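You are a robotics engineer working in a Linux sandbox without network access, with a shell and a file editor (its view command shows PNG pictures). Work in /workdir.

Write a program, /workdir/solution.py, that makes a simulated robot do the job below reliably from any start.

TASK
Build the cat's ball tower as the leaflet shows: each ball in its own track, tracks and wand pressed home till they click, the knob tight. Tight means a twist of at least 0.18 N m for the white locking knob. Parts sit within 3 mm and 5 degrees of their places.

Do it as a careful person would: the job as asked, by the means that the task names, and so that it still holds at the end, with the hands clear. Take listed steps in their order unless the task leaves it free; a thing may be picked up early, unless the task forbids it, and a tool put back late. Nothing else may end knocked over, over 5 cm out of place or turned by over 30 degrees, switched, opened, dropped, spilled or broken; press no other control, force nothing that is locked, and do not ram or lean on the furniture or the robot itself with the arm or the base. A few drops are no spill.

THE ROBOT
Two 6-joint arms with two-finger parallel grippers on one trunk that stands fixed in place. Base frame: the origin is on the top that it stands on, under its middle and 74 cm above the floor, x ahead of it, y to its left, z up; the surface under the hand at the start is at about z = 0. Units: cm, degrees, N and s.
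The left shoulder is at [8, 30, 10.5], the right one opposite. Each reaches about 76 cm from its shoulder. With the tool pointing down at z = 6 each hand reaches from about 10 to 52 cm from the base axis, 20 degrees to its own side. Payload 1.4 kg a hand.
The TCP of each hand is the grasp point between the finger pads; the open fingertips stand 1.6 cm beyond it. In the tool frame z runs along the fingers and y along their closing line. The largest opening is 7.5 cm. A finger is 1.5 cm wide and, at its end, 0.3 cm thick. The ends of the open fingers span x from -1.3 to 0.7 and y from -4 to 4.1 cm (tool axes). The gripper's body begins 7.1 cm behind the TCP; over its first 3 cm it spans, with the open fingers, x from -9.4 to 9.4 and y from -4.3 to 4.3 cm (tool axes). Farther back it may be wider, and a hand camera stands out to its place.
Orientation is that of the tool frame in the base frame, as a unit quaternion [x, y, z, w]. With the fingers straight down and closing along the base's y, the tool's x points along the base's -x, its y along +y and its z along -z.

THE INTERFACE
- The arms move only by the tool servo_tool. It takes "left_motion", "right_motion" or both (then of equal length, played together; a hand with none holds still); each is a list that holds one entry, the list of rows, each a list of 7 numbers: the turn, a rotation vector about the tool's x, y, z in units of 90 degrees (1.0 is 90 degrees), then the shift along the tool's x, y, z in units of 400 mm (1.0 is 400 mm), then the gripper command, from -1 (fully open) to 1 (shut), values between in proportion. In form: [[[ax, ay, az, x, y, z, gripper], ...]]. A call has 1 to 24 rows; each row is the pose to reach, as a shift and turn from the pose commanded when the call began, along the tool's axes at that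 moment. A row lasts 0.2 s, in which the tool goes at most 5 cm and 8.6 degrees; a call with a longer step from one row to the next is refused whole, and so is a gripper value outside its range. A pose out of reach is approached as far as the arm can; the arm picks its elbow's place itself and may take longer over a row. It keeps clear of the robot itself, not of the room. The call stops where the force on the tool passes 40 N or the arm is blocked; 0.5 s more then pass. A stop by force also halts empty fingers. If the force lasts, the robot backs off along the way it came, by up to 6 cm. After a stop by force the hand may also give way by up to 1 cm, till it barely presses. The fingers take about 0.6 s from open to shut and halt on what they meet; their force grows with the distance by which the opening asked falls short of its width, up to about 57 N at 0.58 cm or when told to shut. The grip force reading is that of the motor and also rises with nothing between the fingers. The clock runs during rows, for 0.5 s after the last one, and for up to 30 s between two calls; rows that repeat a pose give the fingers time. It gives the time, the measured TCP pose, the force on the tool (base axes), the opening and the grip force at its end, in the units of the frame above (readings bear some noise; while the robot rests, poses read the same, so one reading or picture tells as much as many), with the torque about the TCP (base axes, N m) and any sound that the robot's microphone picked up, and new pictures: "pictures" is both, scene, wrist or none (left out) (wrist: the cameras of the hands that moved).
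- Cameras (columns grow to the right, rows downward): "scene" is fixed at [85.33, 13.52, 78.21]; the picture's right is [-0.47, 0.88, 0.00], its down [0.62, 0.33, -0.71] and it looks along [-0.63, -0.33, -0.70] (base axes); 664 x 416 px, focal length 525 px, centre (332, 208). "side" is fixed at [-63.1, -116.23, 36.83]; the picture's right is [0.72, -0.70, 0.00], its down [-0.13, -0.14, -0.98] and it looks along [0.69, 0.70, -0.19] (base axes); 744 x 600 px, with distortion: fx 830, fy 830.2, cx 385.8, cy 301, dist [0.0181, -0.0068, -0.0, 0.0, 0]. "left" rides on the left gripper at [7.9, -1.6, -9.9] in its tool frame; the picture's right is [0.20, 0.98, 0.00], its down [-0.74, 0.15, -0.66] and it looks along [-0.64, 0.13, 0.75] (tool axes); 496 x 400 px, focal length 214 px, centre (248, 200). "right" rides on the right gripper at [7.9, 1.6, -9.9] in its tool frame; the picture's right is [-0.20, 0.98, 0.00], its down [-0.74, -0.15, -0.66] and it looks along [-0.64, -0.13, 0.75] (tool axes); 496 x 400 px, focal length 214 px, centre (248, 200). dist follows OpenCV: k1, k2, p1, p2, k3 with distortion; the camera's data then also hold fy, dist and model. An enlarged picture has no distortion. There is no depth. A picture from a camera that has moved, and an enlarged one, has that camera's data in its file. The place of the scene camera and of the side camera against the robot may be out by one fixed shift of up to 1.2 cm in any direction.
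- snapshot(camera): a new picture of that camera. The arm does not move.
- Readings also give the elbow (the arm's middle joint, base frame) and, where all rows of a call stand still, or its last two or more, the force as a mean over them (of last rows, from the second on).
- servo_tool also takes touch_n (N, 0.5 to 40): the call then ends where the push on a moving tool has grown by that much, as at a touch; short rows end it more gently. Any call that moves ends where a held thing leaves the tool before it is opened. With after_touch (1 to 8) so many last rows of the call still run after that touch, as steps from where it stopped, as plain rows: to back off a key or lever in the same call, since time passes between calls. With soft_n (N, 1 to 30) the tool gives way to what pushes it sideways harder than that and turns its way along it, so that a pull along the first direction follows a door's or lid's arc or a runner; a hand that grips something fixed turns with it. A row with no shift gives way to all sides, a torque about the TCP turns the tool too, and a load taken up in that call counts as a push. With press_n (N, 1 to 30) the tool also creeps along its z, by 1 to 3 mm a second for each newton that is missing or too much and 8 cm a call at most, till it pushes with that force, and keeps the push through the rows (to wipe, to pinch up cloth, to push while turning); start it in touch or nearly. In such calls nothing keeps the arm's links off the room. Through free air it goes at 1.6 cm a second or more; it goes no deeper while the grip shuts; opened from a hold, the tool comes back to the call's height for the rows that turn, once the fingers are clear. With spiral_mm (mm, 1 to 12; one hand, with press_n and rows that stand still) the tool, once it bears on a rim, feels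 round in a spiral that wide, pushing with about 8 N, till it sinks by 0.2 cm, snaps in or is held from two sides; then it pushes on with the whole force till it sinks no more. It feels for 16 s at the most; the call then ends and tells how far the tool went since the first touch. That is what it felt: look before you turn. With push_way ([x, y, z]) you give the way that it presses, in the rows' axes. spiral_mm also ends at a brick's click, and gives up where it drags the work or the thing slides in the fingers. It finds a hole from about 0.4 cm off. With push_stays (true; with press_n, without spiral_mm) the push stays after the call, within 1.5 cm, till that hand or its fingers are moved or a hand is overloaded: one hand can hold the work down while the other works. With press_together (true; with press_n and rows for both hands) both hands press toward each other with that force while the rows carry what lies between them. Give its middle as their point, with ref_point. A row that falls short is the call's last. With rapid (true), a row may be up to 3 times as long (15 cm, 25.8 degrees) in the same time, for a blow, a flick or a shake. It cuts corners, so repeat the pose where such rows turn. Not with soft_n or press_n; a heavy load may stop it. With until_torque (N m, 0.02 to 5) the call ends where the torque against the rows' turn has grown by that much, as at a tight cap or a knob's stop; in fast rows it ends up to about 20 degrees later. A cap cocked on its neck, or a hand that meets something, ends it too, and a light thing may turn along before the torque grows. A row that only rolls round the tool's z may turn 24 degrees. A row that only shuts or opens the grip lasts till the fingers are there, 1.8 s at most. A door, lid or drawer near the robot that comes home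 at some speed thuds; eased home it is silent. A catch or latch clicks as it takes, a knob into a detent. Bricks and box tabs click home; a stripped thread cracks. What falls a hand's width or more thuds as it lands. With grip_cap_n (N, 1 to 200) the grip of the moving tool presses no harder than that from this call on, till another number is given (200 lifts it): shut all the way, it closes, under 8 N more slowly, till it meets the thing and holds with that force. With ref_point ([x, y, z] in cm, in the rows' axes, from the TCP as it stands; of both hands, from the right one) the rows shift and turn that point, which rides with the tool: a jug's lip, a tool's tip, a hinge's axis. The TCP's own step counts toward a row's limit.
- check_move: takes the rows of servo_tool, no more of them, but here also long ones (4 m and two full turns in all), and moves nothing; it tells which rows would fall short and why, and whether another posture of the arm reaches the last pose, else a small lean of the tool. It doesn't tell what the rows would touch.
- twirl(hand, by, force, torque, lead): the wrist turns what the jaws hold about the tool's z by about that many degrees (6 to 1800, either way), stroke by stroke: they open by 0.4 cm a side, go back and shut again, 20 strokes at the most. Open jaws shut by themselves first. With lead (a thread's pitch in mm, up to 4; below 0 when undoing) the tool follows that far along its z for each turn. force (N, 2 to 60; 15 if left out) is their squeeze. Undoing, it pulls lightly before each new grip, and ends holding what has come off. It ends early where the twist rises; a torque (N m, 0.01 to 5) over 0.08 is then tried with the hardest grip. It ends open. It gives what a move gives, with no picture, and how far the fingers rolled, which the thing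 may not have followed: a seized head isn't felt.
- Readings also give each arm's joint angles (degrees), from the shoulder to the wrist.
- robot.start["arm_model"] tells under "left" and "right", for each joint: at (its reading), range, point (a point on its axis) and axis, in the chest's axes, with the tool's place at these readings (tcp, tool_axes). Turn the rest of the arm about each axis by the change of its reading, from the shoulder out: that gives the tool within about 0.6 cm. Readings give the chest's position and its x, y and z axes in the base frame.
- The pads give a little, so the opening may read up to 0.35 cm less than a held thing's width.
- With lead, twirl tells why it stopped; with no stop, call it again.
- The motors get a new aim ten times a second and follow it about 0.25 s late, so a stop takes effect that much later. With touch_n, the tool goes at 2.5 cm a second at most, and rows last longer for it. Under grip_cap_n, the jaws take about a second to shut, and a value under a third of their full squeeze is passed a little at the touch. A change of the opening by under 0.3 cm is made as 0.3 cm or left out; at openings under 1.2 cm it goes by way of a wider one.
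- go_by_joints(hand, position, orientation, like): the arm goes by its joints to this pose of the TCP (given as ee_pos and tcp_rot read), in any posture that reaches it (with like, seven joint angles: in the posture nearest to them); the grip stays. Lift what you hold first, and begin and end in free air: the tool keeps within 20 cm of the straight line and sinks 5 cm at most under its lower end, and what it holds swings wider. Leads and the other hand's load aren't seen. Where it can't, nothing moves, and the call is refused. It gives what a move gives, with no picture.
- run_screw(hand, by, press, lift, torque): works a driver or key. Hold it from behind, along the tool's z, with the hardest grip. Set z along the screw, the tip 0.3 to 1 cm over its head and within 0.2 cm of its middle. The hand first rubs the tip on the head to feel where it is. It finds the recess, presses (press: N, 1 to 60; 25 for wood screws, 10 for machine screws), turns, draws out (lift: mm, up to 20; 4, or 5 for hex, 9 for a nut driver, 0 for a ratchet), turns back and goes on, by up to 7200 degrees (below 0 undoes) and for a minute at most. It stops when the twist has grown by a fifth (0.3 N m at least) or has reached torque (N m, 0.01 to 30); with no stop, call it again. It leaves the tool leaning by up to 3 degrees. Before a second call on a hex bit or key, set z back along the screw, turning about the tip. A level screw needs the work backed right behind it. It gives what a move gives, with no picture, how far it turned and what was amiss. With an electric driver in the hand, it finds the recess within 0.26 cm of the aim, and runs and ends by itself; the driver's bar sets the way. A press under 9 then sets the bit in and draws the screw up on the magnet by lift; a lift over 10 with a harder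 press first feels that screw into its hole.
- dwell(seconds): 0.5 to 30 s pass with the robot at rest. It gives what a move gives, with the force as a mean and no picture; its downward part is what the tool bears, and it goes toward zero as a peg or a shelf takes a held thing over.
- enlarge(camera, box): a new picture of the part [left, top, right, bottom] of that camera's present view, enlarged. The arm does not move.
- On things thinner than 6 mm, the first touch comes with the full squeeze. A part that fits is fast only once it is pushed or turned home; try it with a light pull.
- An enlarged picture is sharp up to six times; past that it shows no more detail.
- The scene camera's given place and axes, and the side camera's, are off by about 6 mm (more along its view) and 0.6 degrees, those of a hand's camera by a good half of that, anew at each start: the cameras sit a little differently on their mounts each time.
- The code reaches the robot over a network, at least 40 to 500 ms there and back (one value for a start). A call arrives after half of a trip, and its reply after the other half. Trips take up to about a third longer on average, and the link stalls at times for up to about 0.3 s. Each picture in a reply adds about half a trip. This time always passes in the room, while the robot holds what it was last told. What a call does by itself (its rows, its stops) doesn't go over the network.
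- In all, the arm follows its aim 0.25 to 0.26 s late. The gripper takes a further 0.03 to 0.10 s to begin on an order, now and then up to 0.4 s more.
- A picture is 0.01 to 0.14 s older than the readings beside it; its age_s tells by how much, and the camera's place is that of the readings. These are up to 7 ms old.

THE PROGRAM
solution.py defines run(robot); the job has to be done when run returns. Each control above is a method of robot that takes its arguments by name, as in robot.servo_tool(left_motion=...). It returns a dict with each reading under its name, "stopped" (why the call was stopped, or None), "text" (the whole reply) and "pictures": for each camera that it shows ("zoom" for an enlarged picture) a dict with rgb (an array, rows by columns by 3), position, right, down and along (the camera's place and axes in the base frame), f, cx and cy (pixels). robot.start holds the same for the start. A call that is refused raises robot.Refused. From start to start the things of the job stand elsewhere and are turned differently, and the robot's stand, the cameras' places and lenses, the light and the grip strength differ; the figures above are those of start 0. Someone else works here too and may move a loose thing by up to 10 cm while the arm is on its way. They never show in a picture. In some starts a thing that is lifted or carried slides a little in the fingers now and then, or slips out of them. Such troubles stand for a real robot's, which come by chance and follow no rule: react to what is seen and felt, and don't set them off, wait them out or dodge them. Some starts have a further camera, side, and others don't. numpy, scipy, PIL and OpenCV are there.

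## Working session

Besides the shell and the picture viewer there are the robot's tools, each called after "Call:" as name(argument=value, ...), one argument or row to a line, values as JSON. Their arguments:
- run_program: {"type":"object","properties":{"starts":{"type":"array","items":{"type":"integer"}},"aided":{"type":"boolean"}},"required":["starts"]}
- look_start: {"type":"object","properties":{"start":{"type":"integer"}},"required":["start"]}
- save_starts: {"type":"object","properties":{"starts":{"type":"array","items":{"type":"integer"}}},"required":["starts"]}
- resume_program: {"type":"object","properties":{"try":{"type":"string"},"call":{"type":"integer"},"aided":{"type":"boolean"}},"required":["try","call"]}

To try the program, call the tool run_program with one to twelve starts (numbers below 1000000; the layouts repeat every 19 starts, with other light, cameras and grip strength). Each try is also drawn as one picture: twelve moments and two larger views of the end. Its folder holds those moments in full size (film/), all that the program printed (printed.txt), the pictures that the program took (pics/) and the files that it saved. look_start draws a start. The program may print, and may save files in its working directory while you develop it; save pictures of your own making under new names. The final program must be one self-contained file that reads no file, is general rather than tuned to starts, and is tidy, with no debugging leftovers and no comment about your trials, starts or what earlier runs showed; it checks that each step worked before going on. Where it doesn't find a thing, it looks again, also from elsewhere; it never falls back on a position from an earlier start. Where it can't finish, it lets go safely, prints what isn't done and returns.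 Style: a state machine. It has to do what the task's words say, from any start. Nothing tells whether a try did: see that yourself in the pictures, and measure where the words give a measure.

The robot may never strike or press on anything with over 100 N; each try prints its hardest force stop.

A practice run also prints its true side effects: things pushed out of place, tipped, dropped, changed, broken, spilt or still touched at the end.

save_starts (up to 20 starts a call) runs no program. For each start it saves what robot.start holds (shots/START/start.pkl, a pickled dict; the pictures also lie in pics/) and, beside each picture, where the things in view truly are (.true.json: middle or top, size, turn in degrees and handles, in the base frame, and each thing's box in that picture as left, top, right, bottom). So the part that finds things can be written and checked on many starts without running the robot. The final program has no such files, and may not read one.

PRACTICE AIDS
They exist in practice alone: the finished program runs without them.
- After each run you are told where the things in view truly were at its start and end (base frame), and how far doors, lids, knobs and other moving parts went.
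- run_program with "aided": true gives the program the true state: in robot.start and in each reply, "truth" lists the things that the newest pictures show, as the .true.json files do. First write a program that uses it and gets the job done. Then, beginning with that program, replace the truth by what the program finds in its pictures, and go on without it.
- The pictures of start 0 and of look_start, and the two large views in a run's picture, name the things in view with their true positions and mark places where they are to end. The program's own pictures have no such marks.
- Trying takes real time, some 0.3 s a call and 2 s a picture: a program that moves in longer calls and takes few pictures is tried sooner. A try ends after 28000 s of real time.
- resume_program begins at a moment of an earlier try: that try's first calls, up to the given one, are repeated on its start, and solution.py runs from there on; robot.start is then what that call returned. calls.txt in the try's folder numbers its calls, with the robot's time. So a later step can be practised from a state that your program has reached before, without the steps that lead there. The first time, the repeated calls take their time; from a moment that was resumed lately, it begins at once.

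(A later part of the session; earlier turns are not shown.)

```bash
cd /workdir/dev; cat p5_job.py
```

```text
# ---------------------------------------------------------------- the parts

# pad: the point in the tool frame that takes the part's axis at 'height'. width: what the fingers meet there.
# level: the height of the part's underside in the finished tower. lean: how far the hand may lean, in degrees.
# drop: how far it sinks once it has found its seat. push: the force that it takes. state: the state that fastens it.
Part = namedtuple("Part", "pad height width squeeze level lean drop push state")
PARTS = {
    "yellow ball": Part((-0.15, 0, 0.8), 1.75, 3.5, 30, 0.7, 36, 0.0, 0, "lay_ball"),
    "teal track": Part((-0.2, 0, 0.4), 3.2, 4.2, 60, 4.9, 30, 0.3, 26, "press_home"),
    "pink ball": Part((-0.15, 0, 0.8), 1.75, 3.5, 30, 5.3, 36, 0.0, 0, "lay_ball"),
    "orange track": Part((-0.2, 0, 0.4), 3.2, 4.2, 60, 9.5, 30, 0.3, 26, "press_home"),
    "green ball": Part((-0.15, 0, 0.8), 1.75, 3.5, 30, 9.9, 36, 0.0, 0, "lay_ball"),
    "cover": Part((-0.1, 0, 1.0), 1.45, 3.6, 40, 14.1, 36, 0.4, 0, "lay_cover"),
    "knob": Part((-0.15, 0, 0.6), 1.9, 3.4, 60, 15.9, 40, 0.16, 12, "start_knob"),
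    "wand": Part((-0.25, 0, 0.4), 7.8, 2.4, 60, 17.4, 55, 0.5, 20, "press_home"),
}
CHANNELS = {"yellow ball": 6.8, "pink ball": 5.6, "green ball": 4.4}
TABLE = ((8.0, 44.5), (-74.0, 66.0))
TRAY_FLOOR = 0.4
LOOSE_TOP = 9.8
TIGHT = 0.18
TWIST_MARGIN = 0.15

HAND_POINTS = np.array([(x, side * y, z) for side in (-1, 1) for x, y, z in (
    (0.6, 3.0, 1.5), (-0.6, 3.0, 1.3), (0.6, 4.2, -1.5), (-3.0, 3.3, -1.5), (0.7, 5.4, -5.0), (-5.0, 3.5, -4.0), (-9.0, 4.3, -7.0),
    (1.5, 4.3, -7.1), (-3.5, 0.0, -7.1), (1.5, 0.0, -7.1), (5.5, 2.5, -8.0), (9.4, 3.5, -7.5), (9.4, 0.0, -7.5), (10.0, 2.5, -12.0))])


class Trouble(Exception):
    """A step did not work. It names the state that deals with it."""

    def __init__(self, reason, state):
        super().__init__(reason)
        self.state = state


def cage(shapes, frame, margin=0.0):
    """Points round the shapes at their top and bottom."""
    angles = np.arange(16) * np.pi / 8
    rings = []
    for shape in shapes:
        tiers = [(shape.radius, shape.bottom), (shape.radius, shape.top)] if isinstance(shape, Ball) else shape.profile
        rings += [ring_points(radius + margin, height + k * margin / 2, angles) for radius, height in tiers for k in (-1, 1)]
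    return carry(frame, np.vstack(rings))


def collides(points, shapes, place, margin):
    radius, height = np.hypot(*(points[:, :2] - place[:2]).T), points[:, 2] - place[2]
    tiers = np.vstack([[(shape.radius, shape.top)] if isinstance(shape, Ball) else shape.profile for shape in shapes])
    return bool(((radius[:, None] < tiers[:, 0] + margin) & (height[:, None] < tiers[:, 1] + min(margin, 1.2))).any())


# ---------------------------------------------------------------- the job

class Job:
    def __init__(self, robot):
        self.robot = robot
        self.arms = {hand: Arm(robot, hand) for hand in HANDS}
        self.arm = self.arms["right"]
        self.places, self.hints, self.built = {}, {}, []
        self.name = self.held = self.origin = None
        self.lean = self.twist = self.nearer = 0.0
        self.aim, self.tried, self.torques, self.setbacks = np.zeros(3), [], [], 0

    def run(self):
        state = "survey"
        while state != "done":
            state = self.step(state)

    def step(self, state):
        try:
            return getattr(self, state)()
        except (Trouble, self.robot.Refused) as trouble:
            print(f"{state}: {trouble}")
            self.setbacks += 1
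            if state == "give_up":
                return "done"
            return getattr(trouble, "state", "let_go") if self.setbacks <= 14 else "give_up"

    # -- the scene

    def shapes(self, name):
        """A thing's shapes; the foot carries all that is built on it but the balls."""
        if name != "foot":
            return SHAPES[name]
        return SHAPES[name] + [shape.raised(PARTS[part].level) for part in self.built if part not in CHANNELS for shape in SHAPES[part]]

    def top(self, name):
        return max(shape.top for shape in self.shapes(name))

    def floor(self, name):
        return {"foot": 0.0, "wand": TRAY_FLOOR + 0.3}.get(name, TRAY_FLOOR)

    def missing(self):
        in_hand = [self.name] if self.held is not None else []
        return [name for name in ("foot", *PARTS) if name not in (*self.places, *self.built, *in_hand)]

    def lose(self, name):
        self.hints[name] = [self.places.pop(name)]
        return Trouble(f"the {name} is not where it was", "search")

    def look(self, arm, points=None):
        """A picture in which what the hand holds counts as hiding the rest."""
        picture = arm.look(points)
        if self.held is not None and arm is self.arm:
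            self.hide_part(picture, picture.tool @ self.held, 0.4)
        return picture

    def hide_part(self, picture, frame, margin):
        picture.hide(picture.shape_mask(SHAPES[self.name], frame), margin * picture.scale(frame[:3, 3]))

    def seek(self, picture, name, near=None, within=0.0):
        """Scores and rough places for the thing, from its colour alone, best first."""
        area = TABLE if near is None else [(middle - within, middle + within) for middle in near[:2]]
        shapes = self.shapes(name)
        marks = [shape for shape in shapes if shape.radius > 5][-2:] or shapes[-1:]
        return sorted((found for mark in marks for found in search(picture, mark, self.floor(name), area)), key=lambda found: -found[0])

    def measure(self, arm, picture, name, rough, spread=None, tiers=(0, 3)):
        """The thing's place from the edges of some of its tiers, or None. Large things also show the arm its errors."""
        shapes, riders = self.shapes(name)[slice(*tiers)], self.shapes(name)[tiers[1]:]
        large = shapes[0].radius > 5
        fit = Fit(picture, shapes, pose(None, rough), spread or ((1.0, 0.7, 2 * DEG) if large else (1.0, 0.3, 0.3 * DEG)), riders)
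        if shapes[0].colour == "white":
            sure = fit.support > 0.55
        else:
            sure = fit.support > 0.3 and fit.colour > np.interp(fit.support, (0.5, 0.8), (0.55, 0.3))
        if not sure or fit.doubt > 0.25:
            return None
        seen = inverse(picture.camera) @ fit.frame
        if large and spread is None and fit.tilt_doubt < 0.45 * DEG and fit.support > 0.42:
            arm.learn(picture, fit.frame, self.floor(name), 0.08 if name == "foot" else 0.2)
        height = self.top(name) if name == "foot" else PARTS[name].height
        return carry(picture.camera @ seen, height * UP) - height * UP

    def measure_tower(self, arm, picture, rough, spread=None):
        """The foot's place, or None. Once the knob is on, the cover and the knob stand for the tower."""
        if "knob" not in self.built:
            return self.measure(arm, picture, "foot", rough, spread)
        place = self.measure(arm, picture, "foot", rough, None, (3, 4))
        return self.measure(arm, picture, "foot", rough if place is None else place, None, (4, 5))

    def sight(self, arm, name, guess):
        """The thing's place from an enlarged picture of where it is thought to be, or None."""
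        picture = self.look(arm, cage(self.shapes(name), pose(None, guess), 1.5))
        score, rough = self.seek(picture, name, guess, 2.0)[0]
        for start in [rough, guess] if score > 0.3 and name != "knob" else [guess]:
            place = self.measure_tower(arm, picture, start) if name == "foot" else self.measure(arm, picture, name, start)
            if place is not None:
                return place
        return None

    def compare(self, frame):
        """Measures the part, thought to be at that pose, and the tower. Gives the part's true pose and the fit's support."""
        arm, name, foot = self.arm, self.name, self.places["foot"]
        tower, part = self.shapes("foot"), cage(SHAPES[name], frame, 0.8)
        marks = tower[3:] if name == "wand" else tower[max(len(tower) - 2, 0):]
        picture = arm.look(np.vstack([part, cage(marks, pose(None, foot), 0.6)]))
        close = arm.look(part) if name == "knob" else picture
        fit = self.fit_part(close, frame)
        seen = inverse(close.tool) @ fit.frame
        self.hide_part(picture, fit.frame, 0.2)
        place = self.measure_tower(arm, picture, foot, (0.8, 0.12, 0.25 * DEG) if "track" in name else None)
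        if place is None:
            raise self.lose("foot")
        self.places["foot"] = place
        return picture.tool @ seen, fit.support

    def fit_part(self, picture, frame):
        """The part's fit near that pose. Where that is poor, a held part may have swung between the pads."""
        fits, pads = [], picture.tool @ pose(None, PARTS[self.name].pad)
        swings = self.held is not None and self.name not in CHANNELS
        for angle in np.radians([0, 6, -6, 13, -13, 21, -21] if swings else [0]):
            guess = pads @ pose(about(1, angle)) @ inverse(pads) @ frame
            fits.append(Fit(picture, SHAPES[self.name], guess, (0.4, 0.4, 0.1 * DEG if self.name in CHANNELS else 2 * DEG)))
            if fits[-1].support > (0.48 if SHAPES[self.name][0].radius > 5 else 0.6):
                break
        return max(fits, key=lambda fit: fit.support)

    def inspect(self):
        """Measures the held part and the tower. Gives the part's offset from its seat."""
        self.check_hold()
        frame, support = self.compare(self.arm.frame @ self.held)
        if support > (0.45 if self.name in CHANNELS else 0.25):
            self.held = inverse(self.arm.frame) @ shifted(frame, self.nearer * self.sight_line(frame))
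        elif self.name not in CHANNELS:
            raise Trouble(f"the {self.name} is not seen in the fingers", "let_go")
        return carry(self.arm.frame, self.held[:3, 3]) - self.seat(self.arm, self.name)

    def sight_line(self, frame):
        return unit((self.arm.frame @ self.arm.mount)[:3, 3] - frame[:3, 3])

    def holding(self):
        return -0.55 < self.arm.gap - PARTS[self.name].width < 0.25

    def check_hold(self):
        if not self.holding():
            raise Trouble(f"the {self.name} is not in the fingers", "let_go")

    # -- getting about

    def envelope(self, arm, frame):
        points = HAND_POINTS
        if self.held is not None and arm is self.arm:
            points = np.vstack([points, cage(SHAPES[self.name], self.held)[::2], self.held[:3, 3]])
        return carry(frame, points)

    def obstructed(self, points, margin, spare=()):
        return any(collides(points, self.shapes(name), place, margin) for name, place in self.places.items() if name not in spare)

    def over_tower(self, points):
        """Whether the points clear the tower, even if it has been pushed a good way."""
        if "foot" in self.places:
            return not collides(points, self.shapes("foot"), self.places["foot"], 8.0)
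        return points[:, 2].min() > self.top("foot") + 1.2

    def travel(self, arm, goal, **options):
        """Up, over everything, and down to the goal."""
        start = arm.frame
        if np.linalg.norm(start[:2, 3] - goal[:2, 3]) < 2.5 and angle_between(start[:3, 2], goal[:3, 2]) < 12 * DEG:
            return arm.go(goal, 1.5, **options)
        for height in max(start[2, 3], goal[2, 3]) + np.arange(0, 30, 1.5):
            tops = [arm.leaned(shifted(frame, (height - frame[2, 3]) * UP)) for frame in (start, goal)]
            across = arm.line(*tops, 2.5)
            swept = np.vstack([self.envelope(arm, frame) for frame in [tops[0], *across]])
            if swept[:, 2].min() > LOOSE_TOP + 0.8 and self.over_tower(swept):
                across = [arm.leaned(frame) for frame in across]
                return arm.follow(arm.line(start, tops[0], 1.8) + across + arm.line(tops[1], goal, 1.8), **options)
        raise Trouble("there is no clear way for the hand", "give_up")

    def lookout(self, arm, position, twist=0.0):
        """A pose to look from, over that position and clear of all things."""
        frame = arm.link.aimed(np.r_[position[:2], 16.5], 4 * DEG, twist)
        while not (self.envelope(arm, frame)[:, 2].min() > LOOSE_TOP + 0.8 and self.over_tower(self.envelope(arm, frame))):
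            frame = shifted(frame, UP)
        return arm.leaned(frame)

    def vantage(self, place):
        """The hand and the lookout that have the best view of a place; a free hand sees more."""
        options = []
        for arm in self.arms.values():
            for twist in np.radians([0, 45, -45, 90, -90]):
                for back in (2, 7, 13, 20, 28):
                    position = place - ring_points(back, 0.0, arm.link.heading(place) + twist)
                    if 13 < arm.link.radius(position) < 44 and position[0] < TABLE[0][1] - 4:
                        facing = arm.link.heading(place) + twist - arm.link.heading(position)
                        frame = self.lookout(arm, position, facing)
                        ray = carry(inverse(frame @ arm.mount), place)
                        cost = angle_between(ray, (0, -0.35, 1)) / DEG + np.linalg.norm(ray) + abs(facing) / DEG / 12
                        if arm.ease(frame) > 0:
                            options.append((cost + 15 * (self.held is not None and arm is self.arm), len(options), arm, frame))
        return min(options)[2:] if options else None

    def park(self, arm):
        goal = self.lookout(arm, arm.link.point((70 if arm.hand == "left" else -70) * DEG, 25, 0))
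        if np.linalg.norm(arm.frame[:3, 3] - goal[:3, 3]) > 4:
            self.travel(arm, goal)

    def make_room(self, arm):
        for other in self.arms.values():
            if other is not arm:
                self.park(other)

    # -- planning

    def hold_pose(self, arm, name, place, lean, twist=0.0):
        """The tool's pose when it holds the part upright with its underside at that place."""
        part = PARTS[name]
        return arm.link.aimed(place + part.height * UP, lean, twist) @ pose(None, -np.array(part.pad))

    def seat(self, arm, name):
        """Where the part's underside is to end. A ball goes to the near side of its channel if there is room for the hand."""
        foot = self.places["foot"]
        side = np.pi if arm.link.radius(foot) > 27 else 0.0
        return foot + PARTS[name].level * UP + ring_points(CHANNELS.get(name, 0.0), 0.0, arm.link.heading(foot) + side)

    def upright_at(self, place):
        """The tool's pose that holds the part upright at that place, as it now sits in the fingers."""
        rotation = self.hold_pose(self.arm, self.name, place, self.lean, self.twist)[:3, :3]
        if self.name not in CHANNELS:
            rotation = swing(rotation @ self.held[:3, 2], UP) @ rotation
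        return pose(rotation, place - rotation @ self.held[:3, 3])

    def over_seat(self, lift):
        return self.upright_at(self.seat(self.arm, self.name) + self.aim + lift * UP)

    def approach_height(self, name):
        """How far over its grip the hand is clear of the part."""
< truncated lines 291-310 >
...ase, arm.ease(grasp), arm.ease(shifted(grasp, self.approach_height(name) * UP)))
                        far = arm.link.radius(self.places[name]) + arm.link.radius(self.places["foot"])
                        options.append((min(both, 4.0) * 3 - (lean + abs(twist) / 2) / DEG / 4 - far / 8, both, arm.hand, lean, twist))
                        if both > 0:
                            break
        return max(options, default=None)

    def sweep(self, arm, lean):
        """The least and the most twist with which the hand can hold the knob on its stud."""
        limits = []
        for sign in (-1, 1):
            twist = 0.0
            while twist < 52 * DEG and all(
                    arm.ease(self.hold_pose(arm, "knob", self.seat(arm, "knob") + lift * UP, lean, sign * (twist + 5 * DEG))) > 2
                    for lift in (0.0, 1.5)):
                twist += 5 * DEG
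            limits.append(sign * twist)
        return limits

    # -- states: finding things

    def survey(self):
        """Both hands look over the table from five sides, and learn their errors from the large parts."""
        sightings = {}
        for arm in self.arms.values():
            sign, pictures = (1 if arm.hand == "left" else -1), []
            for heading in sign * np.radians([-56, -28, 0, 28, 56]):
                self.travel(arm, self.lookout(arm, arm.link.point(heading, 21, 0)))
                pictures.append(self.robot.snapshot(camera=arm.hand)["pictures"][arm.hand])
            arm.find_mount([Picture(data) for data in (*pictures, self.robot.start["pictures"][arm.hand])])
            self.park(arm)
            pictures = [arm.picture(data) for data in pictures]
            for name in sorted(self.missing(), key=lambda name: -SHAPES[name][0].radius):
                for picture in pictures:
                    arm.locate(picture)
                    score, rough = self.seek(picture, name)[0]
                    distance = np.linalg.norm(rough - picture.camera[:3, 3])
                    if score > 0.35 and distance < 55:
                        place = None if name == "knob" else self.measure(arm, picture, name, rough)
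                        sightings.setdefault(name, []).append((place is not None, score - distance / 100, tuple(rough if place is None else place)))
        for name, found in sightings.items():
            found.sort(reverse=True)
            self.hints[name] = [np.array(place) for _, _, place in found[:4]]
            if found[0][0]:
                self.places[name] = self.hints[name][0]
        return "search"

    def places_to_search(self):
        """Where things were last seen, then where the scene camera suspects them, then all over the table."""
        for name in self.missing():
            yield from (hint for hint in self.hints.get(name, []) if name in self.missing())
        if self.missing():
            picture = Picture(self.robot.snapshot(camera="scene")["pictures"]["scene"])
            for name in self.missing():
                yield from (hint for score, hint in self.seek(picture, name) if score > 0.3 and name in self.missing())
        for x, order in ((17, 1), (35, -1)):
            yield from (np.array([x, y, 0.0]) for y in np.arange(-66, 67, 14.5)[::order] if self.missing())

    def search(self):
        for arm, frame in filter(None, map(self.vantage, self.places_to_search())):
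            self.make_room(arm)
            self.travel(arm, frame)
            picture = self.look(arm)
            for name in self.missing():
                for score, rough in self.seek(picture, name):
                    if name not in self.places and score > 0.33 and np.linalg.norm(rough - picture.camera[:3, 3]) < 45:
                        place = self.sight(arm, name, rough)
                        if place is not None:
                            self.places[name] = place
        for name in {"foot", self.name} & set(self.missing()):
            raise Trouble(f"the {name} can't be found", "give_up")
        return "choose" if self.held is None else "carry_over"

    # -- states: fetching a part

    def choose(self):
        self.name = next((name for name in PARTS if name not in self.built), None)
        if self.name is None:
            return "finish"
        if {"foot", self.name} & set(self.missing()):
            return "search"
        plan = self.plan(self.name)
        if plan is None:
            raise Trouble(f"no hand can bring the {self.name} to the tower", "give_up")
        _, _, hand, self.lean, self.twist = plan
        self.arm, self.aim = self.arms[hand], np.zeros(3)
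        self.make_room(self.arm)
        return "approach"

    def approach(self):
        """Comes down over the part in stages, looking at each."""
        arm, name = self.arm, self.name
        opening = min(PARTS[name].width + 2.6, WIDE_OPEN)
        clear = self.approach_height(name)
        for lift, tolerance in ((clear + 3, 3.5), (clear, 0.8), (0.0, 0.6)):
            last = self.places[name]
            goal = shifted(self.hold_pose(arm, name, last, self.lean, self.twist), lift * UP)
            if lift > clear:
                self.travel(arm, arm.leaned(goal), opening=opening)
            else:
                arm.settle(goal, 0.8, 0.2)
            place = self.sight(arm, name, last)
            if place is None:
                arm.rise(clear + 3 - lift)
                raise self.lose(name)
            self.places[name] = place
            if np.linalg.norm(place[:2] - last[:2]) > tolerance:
                arm.rise(clear + 3 - lift)
                raise Trouble(f"the {name} has moved", "choose")
        return "grasp"

    def grasp(self):
        arm, name, part = self.arm, self.name, PARTS[self.name]
        self.origin, self.nearer, self.tried = self.places.pop(name), 0.0, []
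        self.take(self.origin)
        arm.go(shifted(arm.frame, 2.5 * UP), 0.7)
        self.check_hold()
        self.twist = self.sweep(arm, self.lean)[1] if name == "knob" else 0.0
        return "carry_over"

    def take(self, place):
        """Shuts the fingers on the part, which stands between them at that place."""
        arm, part = self.arm, PARTS[self.name]
        goal = self.hold_pose(arm, self.name, place, self.lean, self.twist)
        if np.linalg.norm(goal[:3, 3] - arm.frame[:3, 3]) > 0.15:
            arm.settle(goal, 0.5, 0.15)
        self.held = inverse(arm.frame) @ pose(None, place)
        self.held[1, 3] -= carry(self.held, part.height * UP)[1]
        arm.grip(0.0, 6, grip_cap_n=part.squeeze)
        self.check_hold()

    def carry_over(self):
        arm = self.arm
        self.make_room(arm)
        self.travel(arm, arm.leaned(self.over_seat(self.top("foot") + 2.0 - PARTS[self.name].level)))
        if np.hypot(*self.inspect()[:2]) > 2.5:
            raise Trouble(f"the {self.name} is not yet over its seat", "carry_over")
        return "align"

    def align(self):
        entry, self.aim = self.entry_height(self.name), self.likely_seat()
        for lift in (1.0, 0.45, 0.35, 0.35):
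            self.arm.settle(self.over_seat(entry + lift), 0.5, 0.12)
            if np.hypot(*(self.inspect() - self.aim)[:2]) < (0.3 if self.name in CHANNELS else 0.18) and lift < 1:
                break
        return "lay_ball" if self.name in CHANNELS else "insert"

    # -- states: putting it in

    def lower(self, lift, pace):
        self.arm.go(self.over_seat(lift), pace, touching=True)
        self.check_hold()

    def retry(self, reason):
        """Lifts the part off the tower again."""
        self.arm.settle(self.over_seat(self.entry_height(self.name) + 0.8), 0.4, 0.3)
        return Trouble(reason, "align")

    def lay_ball(self):
        self.lower(0.4, 0.5)
        return "release"

    def likely_seat(self):
        """Where the seat most likely is, from where it is seen: each spot that was tried in vain counts against it."""
        spots = np.mgrid[-0.39:0.4:0.03, -0.39:0.4:0.03, 0:1].reshape(3, -1).T
        chance = np.exp(-0.5 * (spots ** 2).sum(1) / 0.1 ** 2)
        for spot in self.tried:
            chance *= 1 - 0.6 * np.exp(-0.5 * ((spots - spot)[:, :2] ** 2).sum(1) / 0.07 ** 2)
        return spots[chance.argmax()]

    def insert(self):
        """Sets the part down lightly, again and again, till it drops into its seat."""
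        arm, part, entry = self.arm, PARTS[self.name], self.entry_height(self.name)
        arm.heard.clear()
        for _ in range(16):
            self.lower(entry - part.drop - 0.35, 0.15)
            offset = self.inspect()
            frame = arm.frame @ self.held
            ray = self.sight_line(frame)
            if offset[2] - self.nearer * ray[2] < entry - part.drop and np.hypot(*offset[:2]) < 0.6:
                self.tried.append(offset)
                self.aim = np.clip(offset, -0.15, 0.15) * [1, 1, 0]
                return part.state
            if self.name == "wand":
                # Its tip rests on the knob. That tells what a picture of so thin a thing tells badly: its distance.
                step = np.clip(self.nearer + 0.8 * (entry - offset[2]) / ray[2], -0.2, 0.5) - self.nearer
                self.nearer, offset = self.nearer + step, offset + step * ray
                self.held = inverse(arm.frame) @ shifted(frame, step * ray)
            self.tried.append(offset)
            self.aim = self.likely_seat()
            arm.settle(self.over_seat(entry + 0.35), 0.3, 0.1)
        raise self.retry(f"the {self.name} does not find its seat")

    def press_home(self):
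        self.lower(-0.1, 0.15)
        if not self.arm.heard:
            self.arm.bear_down(PARTS[self.name].push + 10)
        if not any("snap" in sound or "click" in sound for sound in self.arm.heard):
            raise self.retry(f"the {self.name} did not click")
        return "release"

    def lay_cover(self):
        self.lower(-0.15, 0.25)
        if self.inspect()[2] > 0.3:
            raise self.retry("the cover does not lie on the track")
        self.arm.relax()
        return "release"

    def start_knob(self):
        self.torques = []
        self.stroke()
        offset = self.inspect()
        if offset[2] > 0.84 or np.hypot(*offset[:2]) > 0.3:
            raise self.retry("the knob has not taken the thread")
        return "regrip_knob"

    def knob_twist(self):
        """The twist that the knob has stood: the torque over that of free turning, in the mean of the last two readings."""
        return np.mean(self.torques[-2:]) - np.median(self.torques) if len(self.torques) > 3 else 0.0

    def stroke(self):
        """Turns the knob clockwise as far as the hand can, or till it is tight, and holds the tower down meanwhile."""
        arm = self.arm
        frames = arm.orbit(carry(arm.frame, self.held[:3, 3]), self.sweep(arm, self.lean)[0] - self.twist, 3.5 * DEG)
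        while frames and self.knob_twist() < TIGHT + TWIST_MARGIN:
            count = 1 if self.knob_twist() > TIGHT / 3 else 3
            arm.follow(frames[:count], touching=True, force=9 + 20 * np.clip(self.knob_twist(), 0, 0.3))
            del frames[:count]
            self.torques.append(arm.moment[2])
        arm.relax()

    def regrip_knob(self):
        arm = self.arm
        height = carry(arm.frame, self.held[:3, 3])[2]
        arm.grip(PARTS["knob"].width + 1.5)
        self.held = None
        self.lean = next((lean for lean in np.radians(range(16, 41, 2)) if np.ptp(self.sweep(arm, lean)) > 95 * DEG), self.lean)
        self.twist = self.sweep(arm, self.lean)[1]
        place = np.r_[self.places["foot"][:2], height]
        arm.go(self.hold_pose(arm, "knob", place, self.lean, self.twist), 3.0)
        frame, support = self.compare(pose(None, place))
        if support < 0.25 or np.linalg.norm(frame[:2, 3] - self.places["foot"][:2]) > 0.4:
            raise Trouble("the knob is not on its stud", "let_go")
        self.take(frame[:3, 3])
        return "screw_knob"

    def screw_knob(self):
        self.stroke()
        if self.knob_twist() >= TIGHT + TWIST_MARGIN:
            print(f"The knob is tight: it stood {self.knob_twist():.2f} N m.")
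            return "release"
        if len(self.torques) > 400:
            raise Trouble("the knob does not get tight", "give_up")
        return "regrip_knob"

    def release(self):
        arm = self.arm
        self.origin = carry(arm.frame, self.held[:3, 3])
        arm.grip(PARTS[self.name].width + (0.8 if self.name in CHANNELS else 1.5))
        self.held = None
        arm.rise(self.approach_height(self.name) + 1)
        return "verify"

    def in_place(self):
        arm, name, foot = self.arm, self.name, self.places["foot"]
        if name in CHANNELS:
            picture = self.look(arm, cage(self.shapes("foot")[-1:], pose(None, foot), 1.0))
            score, place = search(picture, SHAPES[name][0], PARTS[name].level, [(middle - 9, middle + 9) for middle in foot[:2]])[0]
            return score > 0.35 and abs(np.linalg.norm(place[:2] - foot[:2]) - CHANNELS[name]) < 1.2
        frame, support = self.compare(pose(None, self.seat(arm, name)))
        misfit, ray = frame[:3, 3] - self.seat(arm, name), self.sight_line(frame)
        misfit -= 0.6 * (misfit @ ray) * ray
        return support > 0.25 and np.linalg.norm(misfit) < 0.35 and angle_between(frame[:3, 2], UP) < 4 * DEG

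    def verify(self):
        """Looks whether the part has stayed in its place, from up to three sides."""
        arm = self.arm
        for angle in np.radians([0, 35, -70]):
            if angle:
                arm.rise(1.5)
                arm.follow([arm.leaned(frame) for frame in arm.orbit(self.places["foot"], angle, 5 * DEG)])
            if self.in_place():
                self.built.append(self.name)
                return "choose"
        self.hints[self.name] = [self.origin]
        raise Trouble(f"the {self.name} is not in its place", "search")

    # -- states: ending

    def let_go(self):
        """Sets down what the hand still holds, and goes clear."""
        arm, name = self.arm, self.name
        if self.held is not None:
            self.hints[name] = [carry(arm.frame, self.held[:3, 3])]
            if self.holding():
                self.travel(arm, arm.leaned(self.upright_at(self.origin + 3 * UP)))
                arm.go(self.upright_at(self.origin - 0.5 * UP), 0.3, touch_n=6)
                self.hints[name] = [self.origin]
            arm.grip(min(PARTS[name].width + 1.5, WIDE_OPEN))
            self.held = None
        arm.rise(4.0)
        return "choose"

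    def finish(self):
        for arm in self.arms.values():
            self.park(arm)
        print("The ball tower is built.")
        return "done"

    def give_up(self):
        print("Not done:", ", ".join(name for name in PARTS if name not in self.built))
        self.let_go()
        for arm in self.arms.values():
            self.park(arm)
        return "done"


def run(robot):
    Job(robot).run()
```

```bash
cd /workdir/dev; sed -n 286,314p p5_job.py; cat p1_base.py
```

```text
    def over_seat(self, lift):
        return self.upright_at(self.seat(self.arm, self.name) + self.aim + lift * UP)

    def approach_height(self, name):
        """How far over its grip the hand is clear of the part."""
        return self.top(name) - PARTS[name].height + 2.2

    def entry_height(self, name):
        """How far over its seat the part first touches the tower."""
        return 1.2 if name in CHANNELS else self.top("foot") - PARTS[name].level

    def plan(self, name):
        """Hand, lean and twist that suit both the place where the part lies and its seat."""
        options = []
        for arm in self.arms.values():
            for lean in np.arange(0, PARTS[name].lean + 1, 2) * DEG:
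                seated = self.hold_pose(arm, name, self.seat(arm, name), lean)
                q = arm.solve(seated)
                pushed = arm.true_pose(q + arm.spring(q, PARTS[name].push))
                ease = min(arm.ease(seated), arm.ease(pushed) + 1, arm.ease(shifted(seated, (self.entry_height(name) + 1.0) * UP)))
                for twist in np.radians([0, 25, -25, 50, -50]) if ease > -3 else []:
                    grasp = self.hold_pose(arm, name, self.places[name], lean, twist)
                    points = carry(grasp, HAND_POINTS)
                    if points[:, 2][HAND_POINTS[:, 2] < -5].min() > 2.2 and not self.obstructed(points, 0.6, [name]):
                        both = min(ease, arm.ease(grasp), arm.ease(shifted(grasp, self.approach_height(name) * UP)))
                        far = arm.link.radius(self.places[name]) + arm.link.radius(self.places["foot"])
                        options.append((min(both, 4.0) * 3 - (lean + abs(twist) / 2) / DEG / 4 - far / 8, both, arm.hand, lean, twist))
                        if both > 0:
                            break
"""Builds the cat's ball tower with two soft arms and their hand cameras.

The job is a state machine (class Job, at the end). Below it lie the arm (kinematics,
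friction compensation, self-calibration), the planner (which hand, how far it leans) and
the vision (colour search, then an edge fit of each part's known turned profile).
Lengths are in cm. Angles are in radians unless they are called degrees.
"""
from collections import namedtuple

import cv2
import numpy as np
from scipy.spatial.transform import Rotation

UP = np.array([0.0, 0.0, 1.0])
DEG = np.pi / 180
HANDS = ("left", "right")
WIDE_OPEN = 7.5


# ---------------------------------------------------------------- geometry

def turn(vector):
    return Rotation.from_rotvec(vector).as_matrix()


def turn_of(matrix):
    return Rotation.from_matrix(matrix).as_rotvec()


def pose(rotation=None, position=(0.0, 0.0, 0.0)):
    result = np.eye(4)
    if rotation is not None:
        result[:3, :3] = rotation
    result[:3, 3] = position
    return result


def inverse(frame):
    return pose(frame[:3, :3].T, -frame[:3, :3].T @ frame[:3, 3])


def carry(frame, points):
    return np.asarray(points) @ frame[:3, :3].T + frame[:3, 3]


def shifted(frame, shift):
    return pose(frame[:3, :3], frame[:3, 3] + shift)


def unit(vector):
    vector = np.asarray(vector, float)
    return vector / np.maximum(np.linalg.norm(vector, axis=-1, keepdims=True), 1e-9)


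def swing(source, target):
    """The smallest rotation that takes one direction to another."""
    axis = np.cross(source, target)
    return turn(unit(axis) * np.arctan2(np.linalg.norm(axis), np.dot(source, target)))


def angle_between(first, second):
    return float(np.arccos(np.clip(np.dot(unit(first), unit(second)), -1, 1)))


def about(axis, angle):
    """Rotation about the x, y or z axis (0, 1 or 2)."""
    c, s = np.cos(angle), np.sin(angle)
    i, j = (axis + 1) % 3, (axis + 2) % 3
    result = np.eye(3)
    result[i, i], result[i, j], result[j, i], result[j, j] = c, -s, s, c
    return result


FINGERS_DOWN = np.diag([-1.0, 1.0, -1.0])


def attitude(heading, lean):
    """Fingers down, their tips leaning towards the heading, their closing line level."""
    return about(2, heading) @ about(1, -lean) @ FINGERS_DOWN


# ---------------------------------------------------------------- kinematics

class Linkage:
    """Closed-form kinematics. Joints: yaw, shoulder, elbow, wrist pitch, side tilt, roll."""

    def __init__(self, model, chest):
        at, limits = np.radians(model["at"]), np.radians(model["range"])
        points, axes = np.array(model["point"]) + chest, np.array(model["axis"])
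        self.base = points[0, :2]
        self.shoulder_out = np.linalg.norm(points[1, :2] - self.base)
        self.shoulder_up = points[1, 2]
        self.upper = np.linalg.norm(points[3] - points[1])
        self.fore = np.linalg.norm(points[4] - points[3])
        self.crook = at[1] + at[3] - np.arccos((points[4, 2] - points[3, 2]) / self.fore)
        centre = points[6] + axes[6] * np.dot(points[5] - points[6], axes[6])
        self.drop = np.linalg.norm(centre - points[4])
        self.tool = np.array(model["tool_axes"]) @ (np.array(model["tcp"]) + chest - centre)
        side = (limits[5, 1] - limits[5, 0]) / 2
        self.low = np.array([-140 * DEG, limits[1, 0], self.crook, limits[4, 0], -side, limits[6, 0]])
        self.high = np.array([140 * DEG, limits[1, 1], limits[3, 1], limits[4, 1], side, limits[6, 1]])

    def chain(self, q):
        """Shoulder, elbow, wrist and wrist centre, and the tool's pose."""
        out = np.array([np.cos(q[0]), np.sin(q[0]), 0.0])
        points = [np.r_[self.base, self.shoulder_up] + self.shoulder_out * out]
        slopes = (q[1], q[1] + q[2] - self.crook, q[1] + q[2] + q[3])
        for length, slope in zip((self.upper, self.fore, self.drop), slopes):
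            points.append(points[-1] + length * (np.sin(slope) * out + np.cos(slope) * UP))
        rotation = (about(2, q[0]) @ about(1, slopes[2] - np.pi) @ about(0, q[4])
                    @ FINGERS_DOWN @ about(2, q[5]))
        return np.array(points), pose(rotation, points[-1] + rotation @ self.tool)

    def forward(self, q):
        return self.chain(q)[1]

    def solve(self, frame):
        """Joints for a tool pose. Beyond the reach the elbow comes out below its limit."""
        centre = frame[:3, 3] - frame[:3, :3] @ self.tool
        offset = centre[:2] - self.base
        yaw = np.arctan2(offset[1], offset[0])
        local = about(2, -yaw) @ frame[:3, :3] @ FINGERS_DOWN
        pitch = np.arctan2(local[0, 2], local[2, 2])
        side = -np.arcsin(np.clip(local[1, 2], -1, 1))
        roll = -np.arctan2(local[1, 0], local[1, 1])
        out = np.hypot(*offset) + self.drop * np.sin(pitch) - self.shoulder_out
        up = centre[2] + self.drop * np.cos(pitch) - self.shoulder_up
        cosine = (out ** 2 + up ** 2 - self.upper ** 2 - self.fore ** 2) / (2 * self.upper * self.fore)
        bend = np.arccos(max(cosine, -1)) if cosine <= 1 else -np.sqrt(cosine - 1)
        shoulder = np.arctan2(out, up) - np.arctan2(self.fore * np.sin(bend), self.upper + self.fore * np.cos(bend))
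        elbow = bend + self.crook
        return np.array([yaw, shoulder, elbow, np.pi + pitch - shoulder - elbow, side, roll])

    def slack(self, q):
        """Distance from the nearest joint limit; a nearly straight elbow counts as one."""
        return min(np.min(q - self.low), np.min(self.high - q), (q[2] - self.crook - 14 * DEG) / 2)

    def jacobian(self, q):
        """Shift and turn of the tool (base axes) for each joint."""
        points, frame = self.chain(q)
        across = np.array([-np.sin(q[0]), np.cos(q[0]), 0.0])
        side = np.cross(across, unit(points[2] - points[3]))
        axes = np.array([UP, across, across, across, side, frame[:3, 2]])
        pivots = np.array([np.r_[self.base, 0.0], *points, points[3]])
        return np.vstack([np.cross(axes, frame[:3, 3] - pivots).T, axes.T])

    def heading(self, position):
        return np.arctan2(position[1] - self.base[1], position[0] - self.base[0])

    def radius(self, position):
        return np.hypot(position[1] - self.base[1], position[0] - self.base[0])

    def point(self, heading, radius, height):
        return np.r_[self.base + radius * np.array([np.cos(heading), np.sin(heading)]), height]

    def aimed(self, position, lean, twist=0.0):
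        """A tool pose that leans away from the arm's base, twisted about the vertical."""
        return pose(attitude(self.heading(position) + twist, lean), position)
```

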